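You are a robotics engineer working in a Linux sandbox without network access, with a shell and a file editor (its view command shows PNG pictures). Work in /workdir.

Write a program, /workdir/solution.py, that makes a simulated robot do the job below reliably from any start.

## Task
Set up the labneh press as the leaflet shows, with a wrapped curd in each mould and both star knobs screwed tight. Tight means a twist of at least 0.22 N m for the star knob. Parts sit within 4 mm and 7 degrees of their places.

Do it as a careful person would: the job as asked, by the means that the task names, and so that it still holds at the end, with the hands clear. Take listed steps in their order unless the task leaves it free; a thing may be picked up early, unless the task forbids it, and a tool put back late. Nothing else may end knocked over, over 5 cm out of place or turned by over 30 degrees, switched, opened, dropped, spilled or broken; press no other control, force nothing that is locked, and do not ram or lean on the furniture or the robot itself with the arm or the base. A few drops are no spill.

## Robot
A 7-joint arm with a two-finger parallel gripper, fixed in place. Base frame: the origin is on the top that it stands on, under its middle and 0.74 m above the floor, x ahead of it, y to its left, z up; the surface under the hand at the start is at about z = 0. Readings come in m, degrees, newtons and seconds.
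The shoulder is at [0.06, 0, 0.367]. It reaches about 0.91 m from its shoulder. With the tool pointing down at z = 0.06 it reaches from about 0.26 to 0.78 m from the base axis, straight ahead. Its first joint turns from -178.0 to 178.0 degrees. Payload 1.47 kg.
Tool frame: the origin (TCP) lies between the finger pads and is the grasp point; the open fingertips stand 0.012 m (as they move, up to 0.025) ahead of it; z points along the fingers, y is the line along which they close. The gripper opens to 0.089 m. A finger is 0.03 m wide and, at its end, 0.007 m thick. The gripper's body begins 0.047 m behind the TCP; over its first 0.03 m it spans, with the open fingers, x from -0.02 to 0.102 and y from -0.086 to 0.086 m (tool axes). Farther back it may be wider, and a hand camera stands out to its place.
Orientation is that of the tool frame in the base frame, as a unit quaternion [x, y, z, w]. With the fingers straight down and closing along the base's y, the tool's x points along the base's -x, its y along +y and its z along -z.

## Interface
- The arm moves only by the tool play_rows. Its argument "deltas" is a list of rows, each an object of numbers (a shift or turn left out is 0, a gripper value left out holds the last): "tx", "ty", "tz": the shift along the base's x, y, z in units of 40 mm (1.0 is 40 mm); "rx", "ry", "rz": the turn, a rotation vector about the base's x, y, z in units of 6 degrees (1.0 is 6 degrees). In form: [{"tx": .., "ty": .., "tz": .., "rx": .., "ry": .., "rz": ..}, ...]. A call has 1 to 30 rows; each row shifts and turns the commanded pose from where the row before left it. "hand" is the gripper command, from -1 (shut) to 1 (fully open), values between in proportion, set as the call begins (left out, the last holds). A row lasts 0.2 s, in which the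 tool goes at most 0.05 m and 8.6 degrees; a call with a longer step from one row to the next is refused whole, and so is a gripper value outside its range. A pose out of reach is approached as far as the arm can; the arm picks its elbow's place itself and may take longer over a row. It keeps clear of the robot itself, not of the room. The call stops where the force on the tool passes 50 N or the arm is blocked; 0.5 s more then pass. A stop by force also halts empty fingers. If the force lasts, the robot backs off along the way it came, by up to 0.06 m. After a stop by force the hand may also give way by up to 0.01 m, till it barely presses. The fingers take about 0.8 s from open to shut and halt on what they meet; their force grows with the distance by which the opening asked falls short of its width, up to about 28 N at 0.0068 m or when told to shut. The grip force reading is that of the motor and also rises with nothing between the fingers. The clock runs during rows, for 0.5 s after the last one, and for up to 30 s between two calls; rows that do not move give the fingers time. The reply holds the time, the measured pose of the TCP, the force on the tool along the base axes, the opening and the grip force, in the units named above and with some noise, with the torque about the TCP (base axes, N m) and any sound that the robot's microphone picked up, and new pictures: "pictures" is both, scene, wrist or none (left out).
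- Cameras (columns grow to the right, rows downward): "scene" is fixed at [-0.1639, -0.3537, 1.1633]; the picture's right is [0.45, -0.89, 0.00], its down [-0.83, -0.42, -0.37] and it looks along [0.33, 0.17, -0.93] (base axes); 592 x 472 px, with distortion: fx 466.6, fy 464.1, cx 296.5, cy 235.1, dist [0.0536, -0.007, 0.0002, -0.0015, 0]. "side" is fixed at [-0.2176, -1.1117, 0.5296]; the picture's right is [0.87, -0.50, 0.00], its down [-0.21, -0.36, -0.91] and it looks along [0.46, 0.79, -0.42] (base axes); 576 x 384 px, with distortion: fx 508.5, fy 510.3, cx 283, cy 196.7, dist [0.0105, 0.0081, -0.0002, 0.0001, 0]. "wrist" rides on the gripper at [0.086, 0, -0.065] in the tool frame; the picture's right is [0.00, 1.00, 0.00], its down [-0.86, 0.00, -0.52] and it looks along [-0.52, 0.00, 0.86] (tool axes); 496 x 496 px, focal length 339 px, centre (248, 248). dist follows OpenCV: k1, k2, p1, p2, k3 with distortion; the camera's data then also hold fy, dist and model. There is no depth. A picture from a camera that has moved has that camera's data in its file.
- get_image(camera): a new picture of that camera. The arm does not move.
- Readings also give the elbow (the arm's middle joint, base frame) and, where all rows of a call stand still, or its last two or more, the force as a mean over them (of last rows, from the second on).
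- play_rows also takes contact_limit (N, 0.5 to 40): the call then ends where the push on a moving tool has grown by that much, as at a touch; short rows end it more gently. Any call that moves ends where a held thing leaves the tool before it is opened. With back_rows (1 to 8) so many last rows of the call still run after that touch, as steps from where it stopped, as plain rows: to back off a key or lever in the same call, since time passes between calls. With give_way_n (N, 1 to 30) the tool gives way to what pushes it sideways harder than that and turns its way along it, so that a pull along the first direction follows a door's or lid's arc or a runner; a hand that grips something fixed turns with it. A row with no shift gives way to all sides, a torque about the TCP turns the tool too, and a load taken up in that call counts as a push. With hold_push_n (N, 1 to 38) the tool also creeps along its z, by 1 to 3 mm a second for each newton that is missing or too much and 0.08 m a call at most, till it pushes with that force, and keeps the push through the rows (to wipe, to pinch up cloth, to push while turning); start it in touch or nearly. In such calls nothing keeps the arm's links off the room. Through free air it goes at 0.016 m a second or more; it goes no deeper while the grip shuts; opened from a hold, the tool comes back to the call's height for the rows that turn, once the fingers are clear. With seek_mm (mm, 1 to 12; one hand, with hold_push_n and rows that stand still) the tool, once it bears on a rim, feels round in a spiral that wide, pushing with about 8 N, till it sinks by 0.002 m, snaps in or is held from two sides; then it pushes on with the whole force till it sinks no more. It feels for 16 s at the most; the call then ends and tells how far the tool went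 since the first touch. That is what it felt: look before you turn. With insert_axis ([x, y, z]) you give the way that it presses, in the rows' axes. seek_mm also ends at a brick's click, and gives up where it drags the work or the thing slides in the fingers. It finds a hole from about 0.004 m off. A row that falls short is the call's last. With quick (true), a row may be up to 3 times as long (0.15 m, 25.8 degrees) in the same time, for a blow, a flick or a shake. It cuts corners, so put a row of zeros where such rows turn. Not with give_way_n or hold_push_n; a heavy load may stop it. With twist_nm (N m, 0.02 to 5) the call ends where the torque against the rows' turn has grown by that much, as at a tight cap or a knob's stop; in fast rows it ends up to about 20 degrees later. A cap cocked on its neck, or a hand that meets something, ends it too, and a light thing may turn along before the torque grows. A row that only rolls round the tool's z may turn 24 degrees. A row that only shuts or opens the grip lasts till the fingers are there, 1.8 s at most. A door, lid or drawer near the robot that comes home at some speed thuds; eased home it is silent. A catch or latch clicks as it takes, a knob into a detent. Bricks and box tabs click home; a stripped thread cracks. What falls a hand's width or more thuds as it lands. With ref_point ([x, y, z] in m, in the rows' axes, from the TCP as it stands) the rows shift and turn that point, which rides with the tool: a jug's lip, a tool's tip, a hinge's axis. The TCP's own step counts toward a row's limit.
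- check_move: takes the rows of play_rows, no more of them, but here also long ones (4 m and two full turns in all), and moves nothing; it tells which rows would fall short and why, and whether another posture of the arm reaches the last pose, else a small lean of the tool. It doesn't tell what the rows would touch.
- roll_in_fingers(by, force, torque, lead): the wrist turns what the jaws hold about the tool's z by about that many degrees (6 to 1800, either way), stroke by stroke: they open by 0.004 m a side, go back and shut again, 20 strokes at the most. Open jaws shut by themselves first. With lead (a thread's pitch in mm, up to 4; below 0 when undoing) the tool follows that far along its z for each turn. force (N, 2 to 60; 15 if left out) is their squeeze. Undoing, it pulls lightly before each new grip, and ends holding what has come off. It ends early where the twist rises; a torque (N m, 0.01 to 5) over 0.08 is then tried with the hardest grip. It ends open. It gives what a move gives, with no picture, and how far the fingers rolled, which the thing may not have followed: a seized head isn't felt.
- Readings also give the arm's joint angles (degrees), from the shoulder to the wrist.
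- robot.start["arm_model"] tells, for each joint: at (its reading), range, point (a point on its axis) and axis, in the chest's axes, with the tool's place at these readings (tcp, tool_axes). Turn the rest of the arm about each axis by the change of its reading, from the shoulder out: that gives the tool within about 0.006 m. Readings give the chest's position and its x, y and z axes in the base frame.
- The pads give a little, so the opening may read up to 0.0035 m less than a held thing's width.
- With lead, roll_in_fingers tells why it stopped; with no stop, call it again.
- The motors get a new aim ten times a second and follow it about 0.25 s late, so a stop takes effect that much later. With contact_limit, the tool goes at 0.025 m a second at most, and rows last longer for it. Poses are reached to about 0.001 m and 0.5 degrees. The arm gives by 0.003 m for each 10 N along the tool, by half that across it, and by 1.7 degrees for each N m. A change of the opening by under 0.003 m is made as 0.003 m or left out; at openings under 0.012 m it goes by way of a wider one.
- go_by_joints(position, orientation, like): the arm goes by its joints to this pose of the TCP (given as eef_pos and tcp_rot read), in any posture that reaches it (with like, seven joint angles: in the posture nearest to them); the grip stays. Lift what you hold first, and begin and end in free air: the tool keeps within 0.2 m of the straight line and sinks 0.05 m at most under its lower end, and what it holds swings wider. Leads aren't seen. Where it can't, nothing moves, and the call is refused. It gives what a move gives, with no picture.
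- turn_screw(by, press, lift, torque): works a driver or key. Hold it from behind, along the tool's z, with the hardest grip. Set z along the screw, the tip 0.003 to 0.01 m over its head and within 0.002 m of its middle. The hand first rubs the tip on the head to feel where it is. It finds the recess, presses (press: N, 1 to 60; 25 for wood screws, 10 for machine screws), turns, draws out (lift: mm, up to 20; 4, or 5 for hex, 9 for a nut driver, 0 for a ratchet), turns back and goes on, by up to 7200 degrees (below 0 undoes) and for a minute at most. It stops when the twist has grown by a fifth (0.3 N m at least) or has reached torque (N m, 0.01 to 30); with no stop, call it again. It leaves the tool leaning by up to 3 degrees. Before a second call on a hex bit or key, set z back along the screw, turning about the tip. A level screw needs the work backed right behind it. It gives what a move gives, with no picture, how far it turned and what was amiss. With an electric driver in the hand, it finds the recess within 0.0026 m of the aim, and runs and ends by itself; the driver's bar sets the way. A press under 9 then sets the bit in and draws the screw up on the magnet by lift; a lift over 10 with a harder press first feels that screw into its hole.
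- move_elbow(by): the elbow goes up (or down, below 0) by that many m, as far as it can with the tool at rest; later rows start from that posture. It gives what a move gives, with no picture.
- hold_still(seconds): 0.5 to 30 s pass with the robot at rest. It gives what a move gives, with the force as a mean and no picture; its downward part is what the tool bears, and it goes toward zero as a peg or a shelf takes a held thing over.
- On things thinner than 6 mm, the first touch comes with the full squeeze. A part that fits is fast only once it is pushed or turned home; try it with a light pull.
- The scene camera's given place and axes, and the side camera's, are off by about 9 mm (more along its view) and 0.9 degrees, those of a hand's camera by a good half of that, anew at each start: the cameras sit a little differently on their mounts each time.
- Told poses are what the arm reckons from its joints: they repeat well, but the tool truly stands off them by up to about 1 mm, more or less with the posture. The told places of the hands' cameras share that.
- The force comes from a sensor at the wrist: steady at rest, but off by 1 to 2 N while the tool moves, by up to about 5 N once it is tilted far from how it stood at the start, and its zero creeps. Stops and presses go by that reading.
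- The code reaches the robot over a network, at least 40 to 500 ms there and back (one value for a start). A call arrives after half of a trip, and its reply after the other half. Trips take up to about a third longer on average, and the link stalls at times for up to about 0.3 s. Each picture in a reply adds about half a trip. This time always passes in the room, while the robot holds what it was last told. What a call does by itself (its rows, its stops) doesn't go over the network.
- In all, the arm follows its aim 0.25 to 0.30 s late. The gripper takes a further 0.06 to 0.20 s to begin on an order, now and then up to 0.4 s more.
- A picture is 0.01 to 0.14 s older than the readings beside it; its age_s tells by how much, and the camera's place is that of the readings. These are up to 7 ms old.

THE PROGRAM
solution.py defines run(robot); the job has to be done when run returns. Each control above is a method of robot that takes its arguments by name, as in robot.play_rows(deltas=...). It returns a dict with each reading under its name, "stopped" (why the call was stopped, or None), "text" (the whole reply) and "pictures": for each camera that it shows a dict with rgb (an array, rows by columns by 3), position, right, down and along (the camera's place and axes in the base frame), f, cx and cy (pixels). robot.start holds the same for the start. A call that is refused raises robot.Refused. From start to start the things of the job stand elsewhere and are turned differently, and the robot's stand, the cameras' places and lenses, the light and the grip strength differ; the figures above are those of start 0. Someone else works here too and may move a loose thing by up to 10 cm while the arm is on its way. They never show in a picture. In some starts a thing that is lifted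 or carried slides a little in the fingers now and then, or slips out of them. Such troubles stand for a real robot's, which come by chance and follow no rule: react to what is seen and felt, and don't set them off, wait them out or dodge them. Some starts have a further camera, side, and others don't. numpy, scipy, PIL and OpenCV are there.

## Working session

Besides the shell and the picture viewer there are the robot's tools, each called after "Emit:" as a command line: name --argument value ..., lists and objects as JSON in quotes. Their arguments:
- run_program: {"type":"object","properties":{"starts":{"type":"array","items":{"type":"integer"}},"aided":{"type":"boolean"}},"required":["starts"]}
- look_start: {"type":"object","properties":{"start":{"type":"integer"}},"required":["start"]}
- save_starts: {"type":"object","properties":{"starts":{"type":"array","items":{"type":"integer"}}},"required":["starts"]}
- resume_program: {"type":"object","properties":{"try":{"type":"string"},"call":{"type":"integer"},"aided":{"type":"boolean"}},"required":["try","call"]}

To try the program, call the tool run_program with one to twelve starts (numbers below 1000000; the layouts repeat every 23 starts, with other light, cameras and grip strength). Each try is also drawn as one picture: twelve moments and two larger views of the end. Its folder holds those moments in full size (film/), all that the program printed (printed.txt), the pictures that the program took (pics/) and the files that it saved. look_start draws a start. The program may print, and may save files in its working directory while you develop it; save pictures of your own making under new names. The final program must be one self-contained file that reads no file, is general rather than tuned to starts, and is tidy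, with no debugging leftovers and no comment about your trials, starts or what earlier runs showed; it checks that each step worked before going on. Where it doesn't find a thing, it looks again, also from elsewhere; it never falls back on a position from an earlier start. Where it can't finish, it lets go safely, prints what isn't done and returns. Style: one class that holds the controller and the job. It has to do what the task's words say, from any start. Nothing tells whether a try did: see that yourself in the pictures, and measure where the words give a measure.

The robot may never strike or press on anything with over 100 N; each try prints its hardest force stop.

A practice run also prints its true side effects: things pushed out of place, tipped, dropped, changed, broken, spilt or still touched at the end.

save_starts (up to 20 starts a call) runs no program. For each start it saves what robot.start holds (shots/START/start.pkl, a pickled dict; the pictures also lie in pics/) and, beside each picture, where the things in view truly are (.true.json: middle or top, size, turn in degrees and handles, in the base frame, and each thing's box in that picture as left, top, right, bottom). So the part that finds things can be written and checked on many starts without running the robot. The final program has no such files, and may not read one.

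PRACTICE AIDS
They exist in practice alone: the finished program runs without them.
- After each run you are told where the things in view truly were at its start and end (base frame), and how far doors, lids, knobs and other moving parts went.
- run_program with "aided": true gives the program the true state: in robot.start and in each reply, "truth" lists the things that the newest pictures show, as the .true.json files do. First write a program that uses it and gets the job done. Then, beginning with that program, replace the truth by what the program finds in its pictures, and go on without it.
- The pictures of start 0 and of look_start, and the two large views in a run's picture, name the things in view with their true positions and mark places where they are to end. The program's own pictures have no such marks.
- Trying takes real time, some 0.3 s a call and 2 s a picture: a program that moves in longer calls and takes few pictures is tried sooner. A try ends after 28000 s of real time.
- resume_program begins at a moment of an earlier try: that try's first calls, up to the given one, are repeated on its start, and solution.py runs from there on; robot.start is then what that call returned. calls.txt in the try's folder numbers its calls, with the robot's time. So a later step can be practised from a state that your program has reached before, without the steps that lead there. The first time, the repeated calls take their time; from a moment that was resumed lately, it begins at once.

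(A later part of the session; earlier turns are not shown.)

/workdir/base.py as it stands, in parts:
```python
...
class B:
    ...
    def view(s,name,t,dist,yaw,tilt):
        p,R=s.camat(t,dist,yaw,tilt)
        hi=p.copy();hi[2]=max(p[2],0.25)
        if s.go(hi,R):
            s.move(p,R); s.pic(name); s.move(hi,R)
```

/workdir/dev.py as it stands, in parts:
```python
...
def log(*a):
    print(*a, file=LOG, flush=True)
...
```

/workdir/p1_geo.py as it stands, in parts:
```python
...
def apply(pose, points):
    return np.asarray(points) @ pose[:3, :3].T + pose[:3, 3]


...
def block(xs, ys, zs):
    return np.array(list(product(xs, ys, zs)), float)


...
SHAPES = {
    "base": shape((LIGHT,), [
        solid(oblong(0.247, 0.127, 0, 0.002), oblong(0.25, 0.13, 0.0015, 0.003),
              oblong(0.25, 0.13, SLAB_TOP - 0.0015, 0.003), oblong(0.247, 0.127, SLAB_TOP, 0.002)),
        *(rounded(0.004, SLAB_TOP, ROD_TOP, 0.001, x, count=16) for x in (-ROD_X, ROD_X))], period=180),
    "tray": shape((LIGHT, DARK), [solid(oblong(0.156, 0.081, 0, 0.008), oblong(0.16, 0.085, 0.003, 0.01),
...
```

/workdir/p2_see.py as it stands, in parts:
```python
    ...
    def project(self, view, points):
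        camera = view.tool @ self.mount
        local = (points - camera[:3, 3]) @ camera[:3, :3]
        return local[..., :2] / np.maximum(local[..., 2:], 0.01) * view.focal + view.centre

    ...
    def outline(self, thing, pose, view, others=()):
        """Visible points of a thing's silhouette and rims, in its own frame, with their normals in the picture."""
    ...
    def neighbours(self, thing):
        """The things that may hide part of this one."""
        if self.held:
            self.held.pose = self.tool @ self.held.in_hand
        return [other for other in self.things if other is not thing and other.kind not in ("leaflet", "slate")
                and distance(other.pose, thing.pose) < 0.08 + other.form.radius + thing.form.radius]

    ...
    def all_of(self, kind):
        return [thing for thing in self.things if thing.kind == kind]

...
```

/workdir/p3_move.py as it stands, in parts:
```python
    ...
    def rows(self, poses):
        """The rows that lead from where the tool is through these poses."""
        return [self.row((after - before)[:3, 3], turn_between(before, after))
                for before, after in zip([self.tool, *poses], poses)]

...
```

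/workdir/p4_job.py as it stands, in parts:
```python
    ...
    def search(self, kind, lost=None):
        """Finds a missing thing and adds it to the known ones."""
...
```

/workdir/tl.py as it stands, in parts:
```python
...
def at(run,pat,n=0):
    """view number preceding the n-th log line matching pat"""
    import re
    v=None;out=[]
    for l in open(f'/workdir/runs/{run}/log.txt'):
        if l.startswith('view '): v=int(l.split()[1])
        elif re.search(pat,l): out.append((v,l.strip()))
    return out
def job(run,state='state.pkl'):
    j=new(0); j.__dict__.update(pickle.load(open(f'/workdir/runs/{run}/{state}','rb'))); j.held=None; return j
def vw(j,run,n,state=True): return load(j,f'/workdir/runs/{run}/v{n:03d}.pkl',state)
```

```bash
cd /workdir && sed -n 290,570p p4_job.py
```

```text
        def merit(spot):
            free = min(np.hypot(*(taken[:, :2] - spot[:2]).T).min(), self.inset(spot) - 0.02)
            return min(free - self.held.form.radius, 0.08) - 0.04 * np.linalg.norm(spot - self.tool[:3, 3])

        spots = [from_polar((radius, bearing, 0, 0, 0, 0))[:3, 3]
                 for radius in np.arange(0.35, 0.61, 0.05) for bearing in range(-100, 81, 6)]
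        return sorted(spots, key=merit, reverse=True)[:6]

    def set_down(self):
        """Stands the held part on a free piece of the table, as upright as the hand can."""
        thing, goals = self.held, []
        with suppress(Trouble):
            self.check_hold(self.look())
        lean = self.righting(thing, thing.in_hand)[0]
        for spot, yaw in product(self.free_spots(), ALL_ROUND):
            tool = frame(turn=(0, 0, yaw)) @ DOWN @ frame(turn=(0, lean, 0))
            middle = apply(tool @ thing.in_hand, (0, 0, thing.form.height / 2))
            low = min(self.lowest(tool, self.gap, thing), self.lowest(tool, self.gap) - 0.002)
            goals.append(shifted(tool @ thing.in_hand, spot - (*middle[:2], low)))
        goal = self.carry(goals, 0.02, thing)
        self.move(shifted(goal @ np.linalg.inv(thing.in_hand), (0, 0, -0.008)), 0.003, contact_limit=4)
        thing.pose, thing.unsure = goal, thing.troubles > 0 or tilt_of(goal) > 5
        self.let_go()
        self.move(shifted(self.tool, (0, 0, 0.06)))

    def lower(self, tool, part):
        """Lowers the held part till it bears on something. Returns how far the tool is still above this pose."""
        free = self.reply["force"][2]
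        self.move(shifted(tool, (0, 0, 0 if part.drop else -0.008)), 0.003, contact_limit=5)
        log("   contact", ((self.tool - tool)[:3, 3] * 1000).round(2))
        # A part that only scrapes ends that move too, so the rest is done in steps that are felt at rest.
        for z in np.arange((self.tool - tool)[2, 3] - 0.002, -0.002, -0.002):
            if (self.tool - tool)[2, 3] < part.play / 2 or self.reply["force"][2] - free > 3:
                break
            self.move(shifted(tool, (0, 0, z)))
        log("   stepped", ((self.tool - tool)[:3, 3] * 1000).round(2), round(self.reply["force"][2] - free, 1))
        if not self.gripping():
            raise Trouble(f"the {self.held.kind} has slipped from the fingers")
        if (self.tool - tool)[2, 3] > part.play and not part.drop:
            self.play([{}] * 3, hold_push_n=6, seek_mm=4, insert_axis=[0, 0, -1])
            log("   seek", ((self.tool - tool)[:3, 3] * 1000).round(2))
        return (self.tool - tool)[2, 3]

    def check_host(self, host, view):
        """Measures the thing that the held part is to go on, from the posture that will put it there."""
        spread = (0.0008, 0.0008, 0.0005, 0, 0, 0.3 * bool(host.form.period))
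        pose, support = self.fit(host, host.pose, [view], spread, others=self.neighbours(host))
        self.note("host", host, pose, [view], support)
        log("   host change", ((pose - host.pose)[:3, 3] * 1000).round(2), round(support, 2))
        if support > 0.4:
            host.pose = pose
        return support > 0.3

    def seat(self, host, place):
        """Puts the held part at this place on its host."""
        thing, doubted = self.held, False
        part = PARTS[thing.kind]
        rise, yaws = part.rise - part.drop, (0, 180) if thing.form.period == 180 else ALL_ROUND
        for _ in range(5):
            goals = [host.pose @ frame(np.add(place, (0, 0, part.drop)), (0, 0, yaw)) for yaw in yaws]
            on_host = np.linalg.inv(host.pose) @ self.carry(goals, rise)
            view = self.look()
            if self.check_hold(view):
                continue
            if self.check_host(host, view) or doubted:
                tool = host.pose @ on_host @ np.linalg.inv(thing.in_hand)
                self.aim(shifted(tool, (0, 0, rise + 0.004)))
                left = self.lower(tool, part)
                if left < part.play:
                    thing.pose, thing.placed = host.pose @ on_host @ frame((0, 0, -part.drop)), True
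                    self.let_go()
                    self.move(shifted(self.tool, (0, 0, rise + 0.03)))
                    return
                self.move(shifted(self.tool, (0, 0, rise + 0.02 - left)), 0.005, contact_limit=12)
            if not doubted:
                self.find_press()
            doubted = True
        raise Trouble(f"the {thing.kind} does not go into its place")

    @staticmethod
    def sits(pose, goal):
        """Whether a part with this pose is in its place; a knob may be on its way down its rod."""
        offset = (pose - goal)[:3, 3]
        return np.hypot(*offset[:2]) < 0.0038 and -0.013 < offset[2] < 0.004 and tilt_of(pose) < 7

    def check_place(self, thing, goal):
        """Looks whether a part that was let go sits in its place."""
        view = self.look()
        pose, quality = self.measure(thing, [view], 0.004)
        self.note("placed", thing, pose, [view], quality)
        log("   placed change", ((pose - goal)[:3, 3] * 1000).round(2))
        if quality < 0.2 or not self.sits(pose, goal):
            views = self.look_round(apply(goal, (0, 0, thing.form.height)), 0.22)
            pose, quality = self.measure(thing, views, 0.004)
            self.note("placed2", thing, pose, views, quality)
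            if quality < 0.15 or not self.sits(pose, goal):
                raise Trouble(f"the {thing.kind} does not sit in its place")
        thing.pose = pose

    # ------------------------------------------------------------------ the knobs

    def reach_knob(self, knob):
        """Brings the open hand over a knob, at the end of a stroke that has room.

        Returns the stroke's length and the spin at which it begins.
        """
        options = []
        self.set_gap(PARTS["knob"].width + PARTS["knob"].spare)
        for stroke, grasp in product((180, 120, 60), self.grasps("knob", 0)):
            tools = [knob.pose @ frame(turn=(0, 0, turn)) @ grasp for turn in range(0, stroke + 1, 30)]
            cost = max(map(self.strain, tools)) - stroke / 90
            if cost < np.inf and min(self.clearance(tool, self.gap, skip=knob) for tool in tools) > 0.003:
                options.append(SimpleNamespace(cost=cost, pose=shifted(tools[0], (0, 0, 0.03)), stroke=stroke,
                                               further=[shifted(tool, (0, 0, -0.015)) for tool in tools]))
        option = self.travel_to_one(self.best(options, 18), "a knob", knob.cramped)
        return option.stroke, to_polar(option.further[-1])[3]

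    def wind_back(self, knob, spin):
        """Rolls the open hand back to this spin, and measures the knob from both ends of that roll."""
        views, back = [self.look()], spin - to_polar(self.tool)[3]
        count, steps = int(abs(back) / 20) + 1, np.linspace(-0.005, 0.005, 11)
        self.play([self.row((0, 0, 0), -self.tool[:3, 2] * back / count)] * count + [{}] * 2)
        views.append(self.look())
        pose = self.sweep(knob, knob.pose, views, (steps, steps, steps, [0], [0], range(-30, 30, 10)))[0]
        pose, quality = self.rate(knob, pose, views, (0.002, 0.002, 0.002, 0, 0, 5), ())
        self.note("knob", knob, pose, views, quality)
        if quality < 0.25:
            raise Trouble("a knob is not on its rod")
        knob.pose = pose
        knob.seat = knob.seat or KNOB_Z + np.clip(pose[2, 3] - KNOB_ON_Z, -0.003, 0.003)

    def turn_knob(self, knob, degrees, short=-np.inf):
        """Screws a knob down by up to this much, but to this far short of its seat. Returns whether it came tight."""
        (stroke, spin), opening = self.reach_knob(knob), self.gap
        for index in range(degrees // stroke):
            self.wind_back(knob, spin)
            left = (knob.pose[2, 3] - knob.seat - short) / PITCH * 360
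            if left < stroke / 2:
                break
            tool = min((knob.pose @ grasp for grasp in self.grasps("knob", 0)),
                       key=lambda pose: np.linalg.norm(turn_between(self.tool, pose)))
            if index == 0 and self.move(tool, 0.005, contact_limit=6):
                raise Trouble("the fingers met something at a knob")
            self.aim(tool)
            try:
                reply = self.read(self.robot.roll_in_fingers(by=stroke, force=25, torque=TWIST, lead=PITCH * 1000))
            except self.robot.Refused as refusal:
                reply = {"stopped": f"refused: {refusal}"}
            self.set_gap(opening)
            rolled, stopped = reply.get("fingers rolled", 0), reply["stopped"] or ""
            knob.pose = knob.pose @ frame((0, 0, -PITCH * rolled / 360), (0, 0, -rolled))
            if "twist" in stopped:
                return True
            if stopped or rolled < 6:
                knob.cramped += 1
                break
        return False

    def run_down(self, knob):
        """Screws a knob down till it is just above its collar; further down it would tip the bar."""
        for _ in range(4):
            tight = self.turn_knob(knob, 3240, 0.0015)
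            if knob.pose[2, 3] - knob.seat < (0.0045 if tight else 0.0021):
                return
        raise Failure("a knob does not go down its rod")

    def tighten(self, knobs):
        """Turns the knobs by turns till both are tight, and the first still is."""
        firm = 0
        for knob in islice(cycle(knobs), 20):
            try:
                firm = firm + 1 if self.turn_knob(knob, 360) else 0
            except Trouble as trouble:
                log("TROUBLE", trouble)
                firm = 0
                self.draw_clear()
                self.find_press()
            if firm == 3:
                return
        raise Failure("the knobs do not come tight")

    # ------------------------------------------------------------------ the job

    def fetch(self, thing):
        """Picks a part up; one that comes up leaning is stood upright and taken again."""
        for _ in range(4):
            if self.pick(thing):
                return
            self.set_down()
        raise Trouble(f"the {thing.kind} does not stand upright")

    def recover(self, thing):
        """Sets a part down if it is still held, and else finds it again. Returns the part."""
        thing.troubles += 1
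        if self.held:
            self.play([{}] * 4)
            if self.gripping():
                self.draw_clear()
                self.set_down()
                return thing
            thing.pose = self.tool @ thing.in_hand
            self.let_go()
        self.draw_clear()
        if thing.placed:
            self.find_press()
        self.things = [other for other in self.things if other is not thing]
        return self.search(thing.kind, thing)

    def install(self, kind, host, place):
        """Fetches a part of this kind and seats it on its host, trying anew where that goes wrong."""
        thing = None
        for attempt in range(8):
            try:
                if thing:
                    thing = self.recover(thing)
                    thing.placed, thing.troubles = self.sits(thing.pose, host.pose @ frame(place)), attempt
                if not (thing and thing.placed):
                    loose = [other for other in self.all_of(kind) if not other.placed] or [self.search(kind)]
                    thing = min(loose, key=lambda other: other.troubles)
                    self.fetch(thing)
                    self.seat(host, place)
                    self.check_place(thing, host.pose @ frame(place))
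                if kind == "knob":
                    self.run_down(thing)
                return thing
            except Trouble as trouble:
                log("TROUBLE", trouble)
                reason = trouble
        raise Failure(str(reason))

    def assemble(self):
        """The leaflet's steps, in their order."""
        self.survey()
        for thing in self.things:
            self.note("found", thing, q=thing.quality)
        tray = self.install("tray", self.base, (0, 0, SLAB_TOP))
        moulds = [self.install("mould", tray, (x, 0, FLOOR)) for x in (-SEAT_X, SEAT_X)]
        for mould in moulds:
            self.install("curd", mould, (0, 0, FLOOR))
        for mould in moulds:
            self.install("plunger", mould, (0, 0, FLOOR + SHAPES["curd"].height))
        self.install("bar", self.base, (0, 0, BAR_Z))
        for x in (-ROD_X, ROD_X):
            self.install("collar", self.base, (x, 0, COLLAR_Z))
        self.tighten([self.install("knob", self.base, (x, 0, KNOB_ON_Z)) for x in (-ROD_X, ROD_X)][::-1])

    def withdraw(self):
        """Puts down what is still held and takes the hand clear."""
        with suppress(Trouble):
            if self.held and self.gripping():
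                self.draw_clear()
                self.set_down()
        with suppress(Trouble):
            if self.held:
                self.move(shifted(self.tool, (0, 0, -self.tool[2, 3])), 0.004, contact_limit=4)
                self.let_go()
            self.draw_clear()
            self.move(shifted(self.tool, (0, 0, 0.05)))

    def run(self):
        try:
            self.assemble()
        except (Trouble, Failure) as failure:
            missing = [kind for kind in PARTS if sum(thing.placed for thing in self.all_of(kind)) < COUNTS[kind]]
            print(f"Stopped because {failure}. Not done:", ", ".join([*missing, "tightening the knobs"]))
        self.withdraw()


def run(robot):
    LabnehPress(robot).run()
```

```bash
cd /workdir && cat dev.py devrun.py tl.py ed.py quick.py full.py build.sh strip.py lg.sh mkstate.py; cat exp.py | head -40; ls runs | tail -30; nproc
```

```text
import pickle, time, traceback
np.set_printoptions(precision=4, suppress=True, linewidth=170)
LOG = open('log.txt', 'w')
def log(*a):
    print(*a, file=LOG, flush=True)
class Spy:
    def __init__(s, robot):
        s.r = robot; s.n = 0; s.start = robot.start; s.Refused = robot.Refused
    def __getattr__(s, name):
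        f = getattr(s.r, name)
        def g(**k):
            s.n += 1
            r = f(**k)
            o = {a: b for a, b in k.items() if a != 'deltas'}
            if name == 'check_move':
                if 'would fall short' in r: log(f'  #{s.n} check', str(r['would fall short'])[:200])
            else:
                extra = {a[:12]: (b[:70] if isinstance(b, str) and name == 'play_rows' else b) for a, b in r.items() if a not in ('mean force', 'text', 'clock', 'eef_pos', 'tcp_rot', 'force', 'torque', 'finger_gap', 'grip_force', 'joint angles', 'elbow', 'chest position', 'chest axes', 'pictures', 'truth') and b}
                log(f"  #{s.n} t{r['clock']:.0f} {name[:4]}{len(k.get('deltas', []))}", o or '', r['eef_pos'], 'F', r['force'], 'g', r['finger_gap'], r['grip_force'], 'q', [round(x) for x in r['joint angles']], extra or '')
            return r
        return g
class Dev(LabnehPress):
    nview = 0; truth = []
    def look(s):
        v = super().look(); s.nview += 1; v.n = s.nview
        p = dict(s.reply['pictures']['wrist']); p.update(tcp=s.tool[:3, 3], gap=s.gap, mount=s.mount, truth=s.reply.get('truth'), things=[(t.kind, t.pose) for t in s.things], held=(s.held.kind, s.held.in_hand) if s.held else None)
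        pickle.dump(p, open(f'v{v.n:03d}.pkl', 'wb')); log('view', v.n)
        s.truth = s.reply.get('truth') or []
        return v
    def note(s, what, thing, pose=None, views=(), q=None):
        pose = thing.pose if pose is None else pose
        c = apply(pose, (0, 0, thing.form.height / 2)); e = ''
        T = s.truth['things'] if isinstance(s.truth, dict) else s.truth
        T = [o for o in T if thing.kind in o['name']]
        if T:
            o = min(T, key=lambda o: np.linalg.norm(c - o['centre'])); e = f"err {((c - o['centre']) * 1000).round(1)} true tilt {o['tilt']} yaw {o['yaw']}"
        log(what, thing.kind, pose[:3, 3], f'yaw {yaw_of(pose):.1f} tilt {tilt_of(pose):.1f}', '' if q is None else f'q {q:.2f}', e)
        for v in views[-1:]:
            im = np.ascontiguousarray(v.image.clip(0, 255).astype(np.uint8)[..., ::-1])
            pts = s.outline(thing, pose, v)[0]
            for x, y in s.project(v, apply(pose, pts))[::2]:
                if 0 <= x < 495 and 0 <= y < 495: im[int(round(y)), int(round(x))] = (0, 255, 0)
            cv2.imwrite(f'o{v.n:03d}_{what}_{thing.kind}.jpg', im)
    def dump(s, name):
        pickle.dump({k: v for k, v in s.__dict__.items() if k not in ('robot', 'reply', 'truth')}, open(name, 'wb'))
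    def install(s, *a):
        s.dump(f'state{s.robot.n:03d}.pkl'); log('==== install', a[0], 'state', s.robot.n)
        return super().install(*a)
    def recover(s, thing):
        s.dump(f'state{s.robot.n:03d}_rec.pkl')
        r = s.robot.r.get_image(camera='scene'); s.robot.n += 1; cv2.imwrite(f'rec{s.robot.n:03d}.jpg', r['pictures']['scene']['rgb'][..., ::-1])
        T = r.get('truth') or []; T = T['things'] if isinstance(T, dict) else T
        log('   truth', [(o['centre'], o['tilt']) for o in T if thing.kind in o['name']], 'tool', s.tool[:3, 3])
        return super().recover(thing)
    def quick(s): return QUICK and min(to_polar(s.base.pose @ frame((x, 0, 0)))[0] for x in (-.1, .1)) > .215
    def run_down(s, knob): s.turn_knob(knob, 360, 0) if s.quick() else super().run_down(knob)
    def tighten(s, knobs): s.quick() or super().tighten(knobs)
def run(robot):
    job = Dev(Spy(robot))
    try:
        job.run()
    except Exception:
        log(traceback.format_exc()); print(traceback.format_exc()[-300:])
    log('END')
    job.dump('state.pkl')
import sys,time,pickle,glob
from truth import things
src=open('/workdir/p1_geo.py').read()+open('/workdir/p2_see.py').read()+open('/workdir/p3_move.py').read()+open('/workdir/p4_job.py').read()
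exec(src)
from mont import mont
np.set_printoptions(precision=4,suppress=True,linewidth=150)
def log(*a): pass
def new(start=0):
    j=LabnehPress(SimpleNamespace(start=pickle.load(open(f'/workdir/shots/{start}/start.pkl','rb'))));j.note=lambda *a,**k:None;return j
def load(j,f,state=False):
    p=pickle.load(open(f,'rb'));v=j.digest(p,p['tcp'],p['gap']);v.p=p;v.rgb=p['rgb']
    if state:
        j.mount=p['mount'].copy();j.tool=v.tool;j.gap=p['gap']
        j.things=[new_thing(k,q) for k,q in p['things']]
    return v
def T(kind,pose): return new_thing(kind,pose)
def draw(j,v,items,scale=2,crop=None):
    im=cv2.resize(np.ascontiguousarray(v.rgb[...,::-1]),None,fx=scale,fy=scale,interpolation=cv2.INTER_CUBIC);P=[]
    for it in items:
        pts=it if isinstance(it,np.ndarray) else apply(it.pose,j.outline(it,it.pose,v)[0])
        px=(j.project(v,pts)+.5)*scale-.5;P.append(px)
        for x,y in px: cv2.circle(im,(int(round(x)),int(round(y))),1 if scale>1.5 else 0,(0,255,0),-1)
    if crop and len(np.concatenate(P)):
        c=np.concatenate(P).mean(0).astype(int).clip(crop//2,496*scale-crop//2).astype(int);im=im[c[1]-crop//2:c[1]+crop//2,c[0]-crop//2:c[0]+crop//2]
    return im
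PAL=np.array([[0,0,0],[40,70,120],[90,90,90],[230,230,230],[0,200,255],[0,0,255]],np.uint8)
import __main__
for _k in ('LabnehPress','SimpleNamespace'): setattr(__main__,_k,globals()[_k])
def at(run,pat,n=0):
    """view number preceding the n-th log line matching pat"""
    import re
    v=None;out=[]
    for l in open(f'/workdir/runs/{run}/log.txt'):
        if l.startswith('view '): v=int(l.split()[1])
        elif re.search(pat,l): out.append((v,l.strip()))
    return out
def job(run,state='state.pkl'):
    j=new(0); j.__dict__.update(pickle.load(open(f'/workdir/runs/{run}/{state}','rb'))); j.held=None; return j
def vw(j,run,n,state=True): return load(j,f'/workdir/runs/{run}/v{n:03d}.pkl',state)
def sub(f, a, b, n=1):
    s = open('/workdir/' + f).read()
    assert s.count(a) == n, (f, s.count(a), a[:60])
    open('/workdir/' + f, 'w').write(s.replace(a, b))
def between(f, a, b, new):
    s = open('/workdir/' + f).read()
    assert s.count(a) == 1, (f, s.count(a), a)
    i = s.index(a); k = s.index(b, i + 1) if b else len(s)
    open('/workdir/' + f, 'w').write(s[:i] + new + s[k:])
P1, P2, P3, P4 = 'p1_geo.py', 'p2_see.py', 'p3_move.py', 'p4_job.py'

QUICK = True

QUICK = False
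#!/bin/bash
# usage: build.sh [extra files appended after the final program]; with none, the debug lines are stripped
cd /workdir
if [ $# -eq 0 ]; then python3 strip.py > solution.py; else cat p1_geo.py p2_see.py p3_move.py p4_job.py "$@" > solution.py; fi
python3 -m py_compile solution.py
import re
s=''.join(open(f'/workdir/{f}.py').read() for f in ('p1_geo','p2_see','p3_move','p4_job'))
s=re.sub(r'        for thing in self.things:\n +self.note\("found".*\n','',s)
s=re.sub(r'except Trouble as trouble:\n +log\("TROUBLE", trouble\)\n( +firm)',r'except Trouble:\n\1',s)
s=re.sub(r'^ +(log|self\.note)\(.*\n','',s,flags=re.M)
print(s,end='')
#!/bin/bash
# lg.sh run from to : compact log lines
sed -n "$2,$3p" runs/$1/log.txt | sed -E "s/'joints allow': \[[^]]*\],? ?//; s/, 'stopped in r': '[^']*'//; s/\{\} *$//; s/\{'position': .*'like': \[([^]]*)\].*\}( \[)/GO\2/; s/'pictures': 'wrist'/pic/; s/'contact_limit'/cl/; s/'hand': (-?[0-9]\.[0-9]{0,2})[0-9]*/hand \1/; s/([0-9]\.[0-9]{4})[0-9]+/\1/g; s/, / /g; s/ +/ /g; s/'force': 25 'torque': 0.34 'lead': 1.25//" | cut -c1-${4:-190}
import sys,base64,zlib
open('/workdir/state.py','w').write("import base64,zlib\nSTATE=pickle.loads(zlib.decompress(base64.b64decode(%r)))\n"%base64.b64encode(zlib.compress(open(sys.argv[1],'rb').read())).decode())
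def resume(robot):
    j = Dev.__new__(Dev); j.__dict__.update(STATE); j.robot = Spy(robot); j.read(robot.start); return j
def run(robot):
    j = resume(robot); r = j.robot
    def steer(target, key, tag):
        for n in range(8):
            change = target - j.joints
            if abs(change[key]).max() < 10: break
            change *= min(1, 30 / abs(change).max())
            fix = j.tool @ np.linalg.inv(j.tool_at(j.joints))
            s = j.follow([fix @ j.tool_at(j.joints + change * k / 8) for k in range(1, 9)])
            log(tag, j.joints.round(), to_polar(j.tool).round(2), s or '')
    try:
        az = -92
        E0 = np.add(ELBOW_UP, np.eye(7)[0] * az)
        for sign in (1, -1):
            m = np.array([sign, 1, sign, 1, sign, 1, sign]); b = np.eye(7)[0] * az
            steer(np.array([15, -30, -15, 145, 105, 25, -95]) * m + b, [4, 5], 'A')
            q = j.joints.copy(); q[5] = -35; steer(q, [5], 'B')
            steer(np.array(WRIST_OVER[0]) * m + b, [4, 5], 'C')
            log(j.travel(from_polar((.27, az, .27, -30 * sign, 0, 0))), j.joints.round())
            log(j.travel(from_polar((.184, az, .2, -30 * sign, 0, 0)), [from_polar((.17, az, .135, -30 * sign, 0, 0))]), j.joints.round())
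            log(j.travel(from_polar((.27, az, .27, 0, 0, 0))), j.joints.round())
            steer(np.array([15, -30, -15, 145, 75, -25, -65]) * m + b, [4, 5], 'a')
            q = j.joints.copy(); q[5] = 35; steer(q, [5], 'b')
            steer(E0, [4, 5], 'c')
            log(j.travel(from_polar((.27, az, .27, 0, 0, 0))), j.joints.round())
    except Exception:
        log(traceback.format_exc())
020_start2
021_start1
021_start25
021_start39
021_start40
024_start40
025_start25
025_start30
025_start32
025_start35
025_start38
025_start39
025_start43
025_start44
026_start35
026_start39
026_start45
026_start46
026_start50
026_start51
026_start57
026_start60
027_start35
027_start39
027_start44
027_start49
027_start54
027_start56
027_start59
027_start64
2
```

```bash
cd /workdir && wc -l runs/027_start59/log.txt && ./lg.sh 027_start59 575 700 170 | grep -v '^view'
```

```text
601 runs/027_start59/log.txt
 placed change [-0.13 0.05 0. ]
 #380 t735 play1 {hand 0.24} [0.0632 -0.2246 0.2055] F [0.1 -0.7 0.1] g 0.0552 0.0 q [-89 -43 0 174 0 49 -1] 
 #382 t740 play21 [0.0628 -0.2251 0.2019] F [0.1 -0.9 0.4] g 0.0552 0.1 q [-110 -45 27 173 24 52 102] 
 #383 t741 play1 {pic} [0.0627 -0.2251 0.2019] F [0.3 -0.6 -0.1] g 0.0552 0.2 q [-110 -45 27 173 24 52 102] 
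 #384 t744 play11 [0.063 -0.2248 0.2016] F [0.3 -0.6 0.3] g 0.0552 0.1 q [-88 -42 -1 174 -1 48 -60] 
 #385 t745 play1 {pic} [0.0629 -0.2248 0.2016] F [0.3 -0.5 0.3] g 0.0552 0.1 q [-88 -42 -1 174 -1 48 -60] 
knob knob [ 0.0628 -0.2235 0.1406] yaw -87.7 tilt 0.0 q 0.56 err [-0.2 0.5 -1.4] true tilt 0 yaw -118.0
 #386 t748 play10 {cl: 6} [0.0626 -0.2232 0.1723] F [0.0 -0.6 0.1] g 0.0552 0.1 q [-89 -36 0 177 0 39 -62] 
 #387 t750 play4 [0.0629 -0.2237 0.1714] F [0.1 -0.6 0.0] g 0.0552 0.0 q [-89 -36 0 177 0 39 -62] 
 #388 t767 roll0 {'by': 180 } [0.0629 -0.2236 0.171] F [0.1 -0.6 -0.2] g 0.0521 0.0 q [-93 -35 6 176 5 39 -5] {'fingers roll': 180.0 'strokes': 3}
 #389 t769 play1 {hand 0.24} [0.0629 -0.2236 0.171] F [0.2 -0.6 0.3] g 0.0552 0.0 q [-93 -35 6 176 5 39 -5] 
 #390 t770 play1 {pic} [0.0629 -0.2236 0.171] F [0.3 -0.8 0.3] g 0.0552 0.0 q [-93 -35 6 176 5 39 -5] 
 #391 t772 play5 [0.0631 -0.2236 0.1705] F [0.3 -0.7 0.4] g 0.0552 0.0 q [-85 -35 -6 176 -5 39 -57] 
 #392 t772 play1 {pic} [0.0631 -0.2237 0.1705] F [0.2 -0.6 0.2] g 0.0552 0.1 q [-85 -35 -6 176 -5 39 -57] 
knob knob [ 0.0631 -0.2235 0.1403] yaw 92.3 tilt 0.0 q 0.42 err [ 0.1 0.5 -0.7] true tilt 0 yaw 63.0
 #393 t774 play4 [0.0628 -0.2238 0.1716] F [0.2 -0.6 0.6] g 0.0552 0.1 q [-87 -36 -4 177 -3 39 -60] 
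 #394 t776 play4 [0.0629 -0.2239 0.1704] F [-0.1 -0.5 0.4] g 0.0552 0.1 q [-87 -36 -4 177 -3 39 -60] 
 #395 t777 play4 [0.063 -0.2226 0.1716] F [0.2 -0.4 0.6] g 0.0552 0.0 q [-87 -36 -4 176 -4 40 -59] 
 #396 t793 roll0 {'by': 180 } [0.0592 -0.222 0.1664] F [-6.2 -8.5 3.2] g 0.0543 5.1 q [-116 -40 38 176 35 43 95] {'fingers roll': 180.0 'strokes': 2}
 #397 t796 play1 {hand 0.24} [0.0582 -0.2227 0.1661] F [0.0 -0.5 0.5] g 0.056 0.0 q [-116 -40 38 176 35 42 96] 
 #398 t799 play12 {cl: 12} [0.0604 -0.2185 0.2047] F [-0.1 -0.2 0.7] g 0.056 0.1 q [-116 -50 33 173 30 56 96] 
 #399 t801 play6 [0.0601 -0.2189 0.2548] F [0.1 -0.3 0.3] g 0.056 0.2 q [-118 -57 29 168 25 68 95] 
END
```

```bash
cd /workdir && cat > a.py <<'E'
import re,glob,numpy as np
for f in sorted(glob.glob('runs/02[1-7]*/log.txt')):
    prev=None;rows=[]
    for l in open(f):
        m=re.search(r"#(\d+) t\d+ (\w+?)\d* .*?\[([-\d., e]+)\] F \[([-\d., ]+)\] g .* q \[([-\d, ]+)\]",l)
        if not m: continue
        p=np.array(eval(m[3]));F=np.array(eval(m[4]));q=np.array(eval(m[5]))
        if m[2]=='roll' and prev is not None:
            rows.append((np.hypot(prev[0][0]-.06,prev[0][1]),np.hypot(*(p-prev[0])[:2])*1e3,(p-prev[0])[2]*1e3,np.hypot(*F[:2]),prev[1][3],prev[1][5],abs(q-prev[1])[2],prev[1][6],q[6]))
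        prev=p,q
    if rows:
        R=np.array(rows)
        for r in sorted(set(R[:,0].round(2))):
            S=R[R[:,0].round(2)==r]
            print(f[5:-8],'r',r,'n',len(S),'dev max %.1f mean %.1f'%(S[:,1].max(),S[:,1].mean()),'dz min %.1f'%S[:,2].min(),'F max %.1f'%S[:,3].max(),'q4',S[:,4].max(),'q6',S[0,5],'dq3',S[:,6].max(),'q7',S[0,7],S[0,8])
E
python3 a.py
```

```text
021_start1 r 0.17 n 20 dev max 1.5 mean 0.5 dz min -1.4 F max 0.9 q4 168.0 q6 -60.0 dq3 12.0 q7 -162.0 -72.0
021_start1 r 0.32 n 13 dev max 1.4 mean 0.7 dz min -0.9 F max 0.8 q4 159.0 q6 33.0 dq3 27.0 q7 -123.0 60.0
021_start40 r 0.19 n 14 dev max 1.7 mean 0.6 dz min -1.0 F max 1.2 q4 165.0 q6 -55.0 dq3 15.0 q7 -160.0 -24.0
021_start40 r 0.39 n 14 dev max 2.3 mean 0.6 dz min -1.0 F max 1.0 q4 146.0 q6 34.0 dq3 16.0 q7 -117.0 63.0
025_start25 r 0.18 n 14 dev max 1.1 mean 0.6 dz min -1.0 F max 0.6 q4 167.0 q6 -62.0 dq3 16.0 q7 -165.0 -30.0
025_start25 r 0.35 n 12 dev max 0.9 mean 0.5 dz min -0.8 F max 0.5 q4 154.0 q6 33.0 dq3 14.0 q7 -110.0 69.0
025_start30 r 0.42 n 2 dev max 0.7 mean 0.6 dz min -0.6 F max 0.4 q4 139.0 q6 36.0 dq3 12.0 q7 -65.0 114.0
025_start30 r 0.59 n 2 dev max 0.5 mean 0.5 dz min -0.7 F max 0.3 q4 98.0 q6 52.0 dq3 43.0 q7 -51.0 109.0
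025_start32 r 0.24 n 2 dev max 0.9 mean 0.6 dz min 0.1 F max 0.4 q4 174.0 q6 37.0 dq3 35.0 q7 -114.0 47.0
025_start32 r 0.28 n 2 dev max 1.3 mean 1.0 dz min -0.8 F max 0.3 q4 167.0 q6 35.0 dq3 39.0 q7 -113.0 49.0
025_start38 r 0.35 n 2 dev max 0.8 mean 0.5 dz min -0.6 F max 0.4 q4 152.0 q6 33.0 dq3 10.0 q7 -64.0 116.0
025_start38 r 0.54 n 2 dev max 1.3 mean 1.1 dz min -0.6 F max 0.4 q4 110.0 q6 48.0 dq3 52.0 q7 -101.0 56.0
025_start43 r 0.23 n 2 dev max 0.6 mean 0.6 dz min -0.8 F max 0.6 q4 176.0 q6 40.0 dq3 77.0 q7 -124.0 -82.0
025_start43 r 0.42 n 2 dev max 1.5 mean 1.3 dz min -1.0 F max 0.5 q4 139.0 q6 36.0 dq3 23.0 q7 -65.0 111.0
025_start44 r 0.34 n 2 dev max 0.9 mean 0.6 dz min -0.3 F max 0.7 q4 154.0 q6 34.0 dq3 38.0 q7 -126.0 24.0
025_start44 r 0.36 n 2 dev max 1.0 mean 0.8 dz min -0.9 F max 1.1 q4 151.0 q6 34.0 dq3 7.0 q7 -112.0 68.0
026_start45 r 0.35 n 2 dev max 2.1 mean 1.1 dz min -0.7 F max 1.3 q4 152.0 q6 34.0 dq3 14.0 q7 -112.0 66.0
026_start45 r 0.53 n 2 dev max 0.9 mean 0.6 dz min -1.0 F max 1.1 q4 114.0 q6 43.0 dq3 31.0 q7 -120.0 47.0
026_start46 r 0.37 n 2 dev max 1.5 mean 1.1 dz min -0.4 F max 0.7 q4 147.0 q6 43.0 dq3 27.0 q7 -77.0 80.0
026_start46 r 0.49 n 2 dev max 0.7 mean 0.5 dz min -0.8 F max 0.6 q4 124.0 q6 40.0 dq3 32.0 q7 -67.0 100.0
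026_start50 r 0.28 n 2 dev max 1.1 mean 0.6 dz min -0.5 F max 0.5 q4 167.0 q6 35.0 dq3 28.0 q7 -107.0 64.0
026_start50 r 0.38 n 1 dev max 1.0 mean 1.0 dz min -0.7 F max 0.1 q4 146.0 q6 34.0 dq3 0.0 q7 -118.0 62.0
026_start50 r 0.39 n 1 dev max 1.2 mean 1.2 dz min -0.9 F max 0.9 q4 146.0 q6 35.0 dq3 2.0 q7 -119.0 61.0
026_start51 r 0.29 n 2 dev max 0.4 mean 0.4 dz min -0.9 F max 0.6 q4 165.0 q6 35.0 dq3 55.0 q7 -104.0 68.0
026_start51 r 0.32 n 2 dev max 0.7 mean 0.4 dz min -0.7 F max 0.7 q4 159.0 q6 33.0 dq3 18.0 q7 -61.0 116.0
026_start57 r 0.29 n 2 dev max 1.4 mean 1.0 dz min -0.6 F max 0.1 q4 164.0 q6 34.0 dq3 32.0 q7 -62.0 107.0
026_start57 r 0.39 n 2 dev max 0.4 mean 0.2 dz min -0.9 F max 0.6 q4 146.0 q6 34.0 dq3 4.0 q7 -59.0 121.0
026_start60 r 0.46 n 1 dev max 0.0 mean 0.0 dz min -0.5 F max 1.1 q4 129.0 q6 38.0 dq3 29.0 q7 -59.0 113.0
026_start60 r 0.47 n 1 dev max 0.5 mean 0.5 dz min -0.9 F max 1.1 q4 129.0 q6 38.0 dq3 34.0 q7 -54.0 117.0
026_start60 r 0.51 n 2 dev max 0.4 mean 0.4 dz min -0.9 F max 1.4 q4 120.0 q6 41.0 dq3 32.0 q7 -59.0 109.0
027_start39 r 0.2 n 12 dev max 1.9 mean 0.8 dz min -0.8 F max 1.7 q4 163.0 q6 -62.0 dq3 9.0 q7 -167.0 -30.0
027_start39 r 0.24 n 13 dev max 1.3 mean 0.6 dz min -0.6 F max 1.8 q4 173.0 q6 42.0 dq3 39.0 q7 -91.0 66.0
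027_start49 r 0.21 n 12 dev max 1.4 mean 0.6 dz min -1.0 F max 1.4 q4 180.0 q6 43.0 dq3 52.0 q7 -54.0 100.0
027_start49 r 0.23 n 14 dev max 1.3 mean 0.8 dz min -0.9 F max 1.3 q4 175.0 q6 39.0 dq3 40.0 q7 -126.0 -121.0
027_start54 r 0.25 n 2 dev max 0.9 mean 0.6 dz min -0.5 F max 1.9 q4 171.0 q6 36.0 dq3 64.0 q7 -117.0 56.0
027_start54 r 0.33 n 2 dev max 1.2 mean 1.0 dz min -0.5 F max 1.9 q4 158.0 q6 33.0 dq3 9.0 q7 -73.0 108.0
027_start59 r 0.22 n 2 dev max 3.8 mean 2.0 dz min -5.2 F max 10.5 q4 177.0 q6 39.0 dq3 42.0 q7 -62.0 -5.0
027_start59 r 0.37 n 2 dev max 0.9 mean 0.6 dz min -0.5 F max 0.5 q4 150.0 q6 33.0 dq3 3.0 q7 -62.0 117.0
027_start64 r 0.31 n 2 dev max 1.3 mean 0.9 dz min -1.0 F max 0.4 q4 161.0 q6 34.0 dq3 28.0 q7 -54.0 118.0
027_start64 r 0.49 n 2 dev max 0.4 mean 0.3 dz min -0.8 F max 0.5 q4 124.0 q6 40.0 dq3 32.0 q7 -72.0 93.0
```

```bash
cd /workdir && grep -n 'TROUBLE\|truth\|^view\|candidate\|study' runs/027_start44/log.txt | sed -n '/TROUBLE/,$p' | head -14 | cut -c1-200; echo; grep -n 'TROUBLE\|truth\|^view\|candidate\|study' runs/027_start35/log.txt | sed -n '/TROUBLE/,$p' | head -14 | cut -c1-200; ls runs/027_start44/*rec* runs/027_start35/*rec*; grep -h TROUBLE runs/0*/log.txt | cut -c1-60 | sort | uniq -c | sort -rn | head -30
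```

```text
135:TROUBLE the mould has slipped from the fingers
136:   truth [([0.026, -0.354, 0.067], 57), ([0.167, 0.009, 0.028], 0)] tool [ 0.039  -0.3031  0.1909]
148:view 25
151:view 26
154:view 27
155:candidate mould [ 0.1474 -0.0604 -0.    ] yaw 0.0 tilt 0.0 q 0.06 err [-19.6 -69.4  -0. ] true tilt 0 yaw -81.0
162:view 28
165:view 29
168:view 30
169:study mould [ 0.1495 -0.0465  0.    ] yaw 0.0 tilt 0.0 q 0.04 err [-17.5 -55.5  -0. ] true tilt 0 yaw -81.0
170:candidate mould [ 0.1477 -0.0598 -0.    ] yaw 0.0 tilt 0.0 q 0.05 err [-19.3 -68.8  -0. ] true tilt 0 yaw -81.0
177:view 31
180:view 32
183:view 33

227:TROUBLE the curd has slipped from the fingers
228:   truth [([0.246, -0.436, 0.028], 0), ([0.359, -0.477, 0.02], 0)] tool [ 0.3642 -0.3939  0.1187]
235:view 37
238:view 38
241:view 39
242:candidate curd [ 0.3597 -0.4771 -0.    ] yaw -0.0 tilt 0.0 q 0.80 err [ 0.7 -0.1 -0. ] true tilt 0 yaw -88.0
245:view 40
248:view 41
251:view 42
252:study curd [ 0.3598 -0.4767  0.    ] yaw -0.0 tilt 0.0 q 0.81 err [ 0.8  0.3 -0. ] true tilt 0 yaw -88.0
255:view 43
258:view 44
261:view 45
262:study curd [ 0.2469 -0.4362  0.008 ] yaw -0.1 tilt 0.0 q 0.85 err [ 0.9 -0.2  0. ] true tilt 0 yaw 16.0
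runs/027_start35/rec158.jpg
runs/027_start35/rec458.jpg
runs/027_start35/state157_rec.pkl
runs/027_start35/state457_rec.pkl
runs/027_start44/rec101.jpg
runs/027_start44/state100_rec.pkl
     17 TROUBLE the place for the collar is out of reach
     15 TROUBLE the curd is not where it was
     13 TROUBLE the place for the mould is out of reach
      8 TROUBLE the bar is out of reach
      7 TROUBLE the curd has slipped from the fingers
      5 TROUBLE the mould is out of reach
      5 TROUBLE the mould does not stand upright
      4 TROUBLE the mould is not where it was
      4 TROUBLE the mould has slipped from the fingers
      4 TROUBLE the fingers met something at the tray
      3 TROUBLE the plunger is not where it was
      3 TROUBLE the plunger is not in the fingers
      3 TROUBLE the place for the curd is out of reach
      3 TROUBLE the knob is out of reach
      3 TROUBLE the curd is out of reach
      3 TROUBLE the curd is not in the fingers
      3 TROUBLE the bar has slipped from the fingers
      2 TROUBLE the plunger has slipped from the fingers
      2 TROUBLE the place for the knob is out of reach
      2 TROUBLE the mould does not sit in its place
      2 TROUBLE the knob has slipped from the fingers
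      2 TROUBLE the curd does not sit in its place
      2 TROUBLE a knob does not go down its rod
      1 TROUBLE the wrist has no room to turn over
      1 TROUBLE the tray is not in the fingers
      1 TROUBLE the tray has slipped from the fingers
      1 TROUBLE the place for the plunger is out of reach
      1 TROUBLE the place for the bar is out of reach
      1 TROUBLE the mould does not come up freely
      1 TROUBLE the knob is not where it was
```

```bash
cd /workdir && grep -n 'TROUBLE\|truth\|^view\|candidate\|study' runs/027_start35/log.txt | sed -n '/TROUBLE the knob/,$p' | head -12 | cut -c1-200; cat > a.py <<'E'
from tl import *
ims=[]
j=job('027_start44','state100_rec.pkl')
for n in (25,26,27): ims.append(vw(j,'027_start44',n).rgb[...,::-1])
import re
v=at('027_start35','TROUBLE the knob')[0][0]
print(v)
for n in (v+1,v+2,v+3): ims.append(vw(j,'027_start35',n).rgb[...,::-1])
cv2.imwrite('pics/x.png',np.vstack([np.hstack(ims[:3]),np.hstack(ims[3:])]))
E
python3 a.py
```

```text
632:TROUBLE the knob has slipped from the fingers
633:   truth [([0.251, -0.682, 0.011], 0), ([0.293, -0.467, 0.019], 180)] tool [ 0.1762 -0.512   0.1799]
640:view 85
643:view 86
646:view 87
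650:view 88
653:view 89
656:view 90
659:view 91
662:view 92
665:view 93
668:view 94
84
```

View /workdir/pics/x.png

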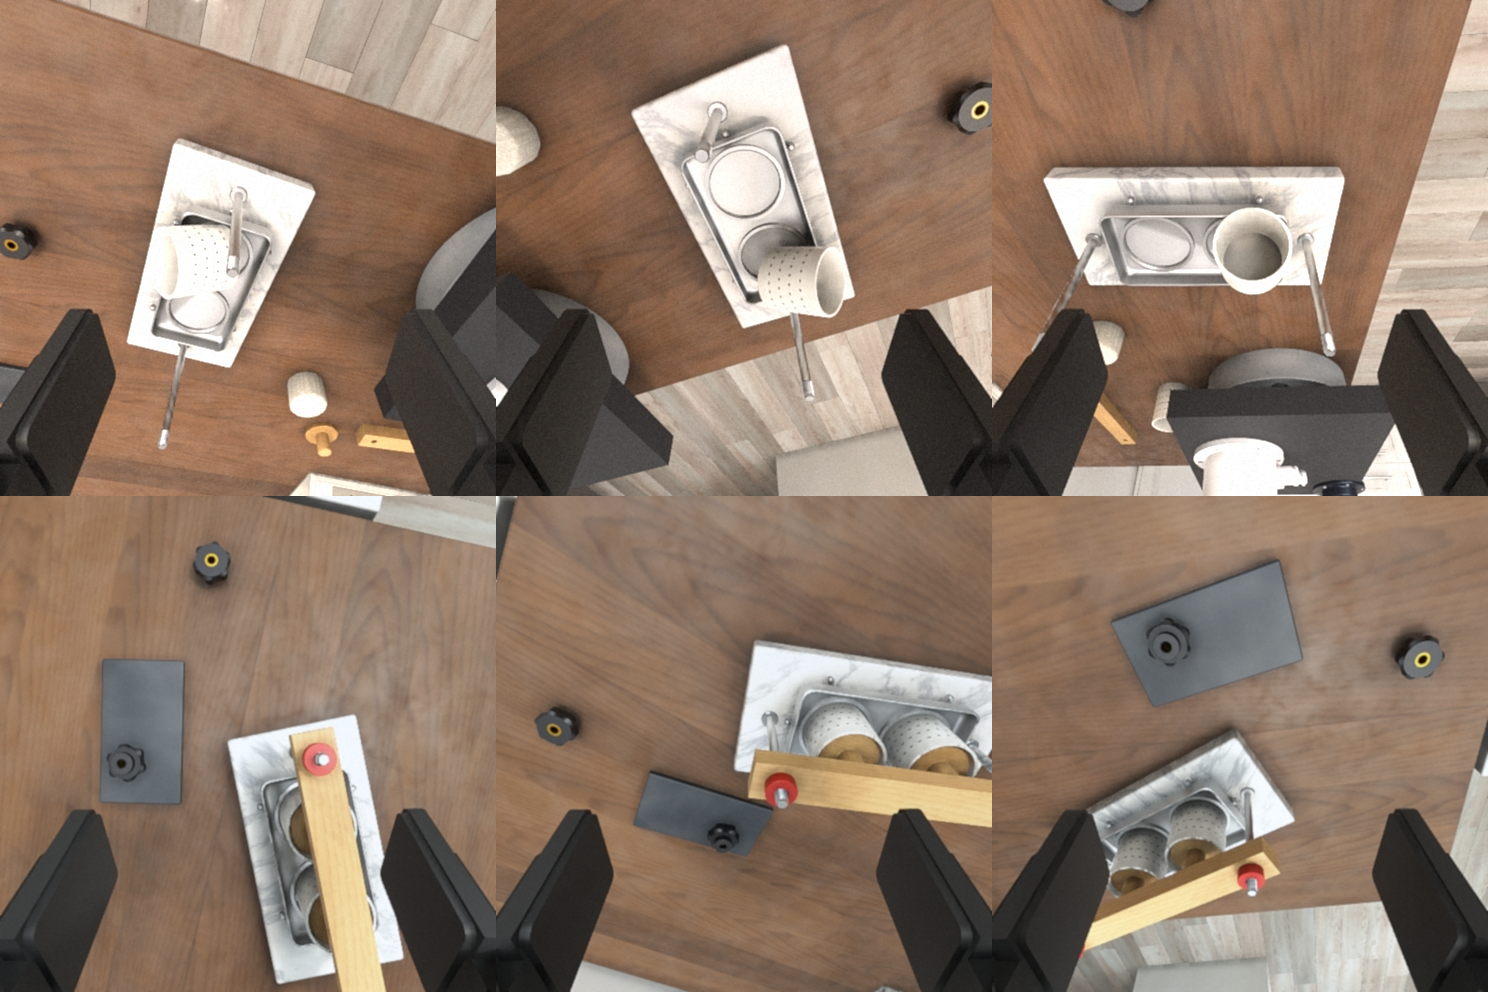

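```bash
cd /workdir && cat > a.py <<'E'
from tl import *
def novelty(j,view,form):
    known=np.zeros_like(view.aloft)
    for t in j.things:
        for x,y in j.project(view,apply(t.pose,j.outline(t,t.pose,view,j.neighbours(t))[0])).astype(int):
            cv2.circle(known,(int(x),int(y)),4,1,-1)
    near=cv2.dilate(np.isin(view.aloft,form.colours).astype(np.uint8),np.ones((5,5),np.uint8))
    s=np.sqrt(view.tensor[...,0]+view.tensor[...,2])
    return s/(s+10)*near*(1-known)
ims=[]
for run,st,ns,kind,hk,true in (('027_start44','state100_rec.pkl',(25,26,27),'mould','base',(0.026,-0.354,0.067)),('027_start35','state457_rec.pkl',(85,86,87),'knob','slate',(0.293,-0.467,0.019))):
    j=job(run,st);V=[vw(j,run,n) for n in ns];form=SHAPES[kind];host=j.all_of(hk)[0]
    N=[novelty(j,v,form) for v in V];ims.append(np.hstack(N))
    top=host.form.solids[0].corners.max(0)
    g=apply(host.pose,block(np.arange(-top[0],top[0],.004),np.arange(-top[1],top[1],.004),np.arange(top[2]+.005,host.form.height+.03,.004)))
    S=[]
    for v,n in zip(V,N):
        d=np.linalg.norm((v.tool@j.mount)[:3,3]-host.pose[:3,3]);r=int(form.radius*1.2*v.focal/d)
        b=cv2.blur(n,(2*r,2*r));px=j.project(v,g).clip(0,495).astype(int);S.append(b[px[:,1],px[:,0]])
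    S=np.min(S,0)
    for k in range(6):
        i=S.argmax();print(kind,g[i].round(3),S[i].round(3),((g[i]-true)*1e3).round());S[np.linalg.norm(g-g[i],axis=1)<.03]=0
cv2.imwrite('pics/x.png',(np.vstack(ims)*255).astype(np.uint8))
E
python3 a.py
```

```text
mould [ 0.01  -0.363  0.033] 0.236 [-16.  -9. -34.]
mould [-0.002 -0.358  0.061] 0.225 [-28.  -4.  -6.]
mould [ 0.037 -0.317  0.049] 0.215 [ 11.  37. -18.]
mould [-0.04  -0.332  0.161] 0.215 [-66.  22.  94.]
mould [ 0.008 -0.335  0.149] 0.212 [-18.  19.  82.]
mould [ 0.095 -0.344  0.061] 0.209 [69. 10. -6.]
knob [ 0.289 -0.467  0.013] 0.431 [-4. -0. -6.]
knob [ 0.285 -0.488  0.037] 0.267 [ -8. -21.  18.]
knob [ 0.319 -0.473  0.013] 0.197 [26. -6. -6.]
knob [ 0.309 -0.443  0.013] 0.194 [16. 24. -6.]
knob [ 0.3   -0.502  0.013] 0.165 [  7. -35.  -6.]
knob [ 0.274 -0.454  0.037] 0.164 [-19.  13.  18.]
```

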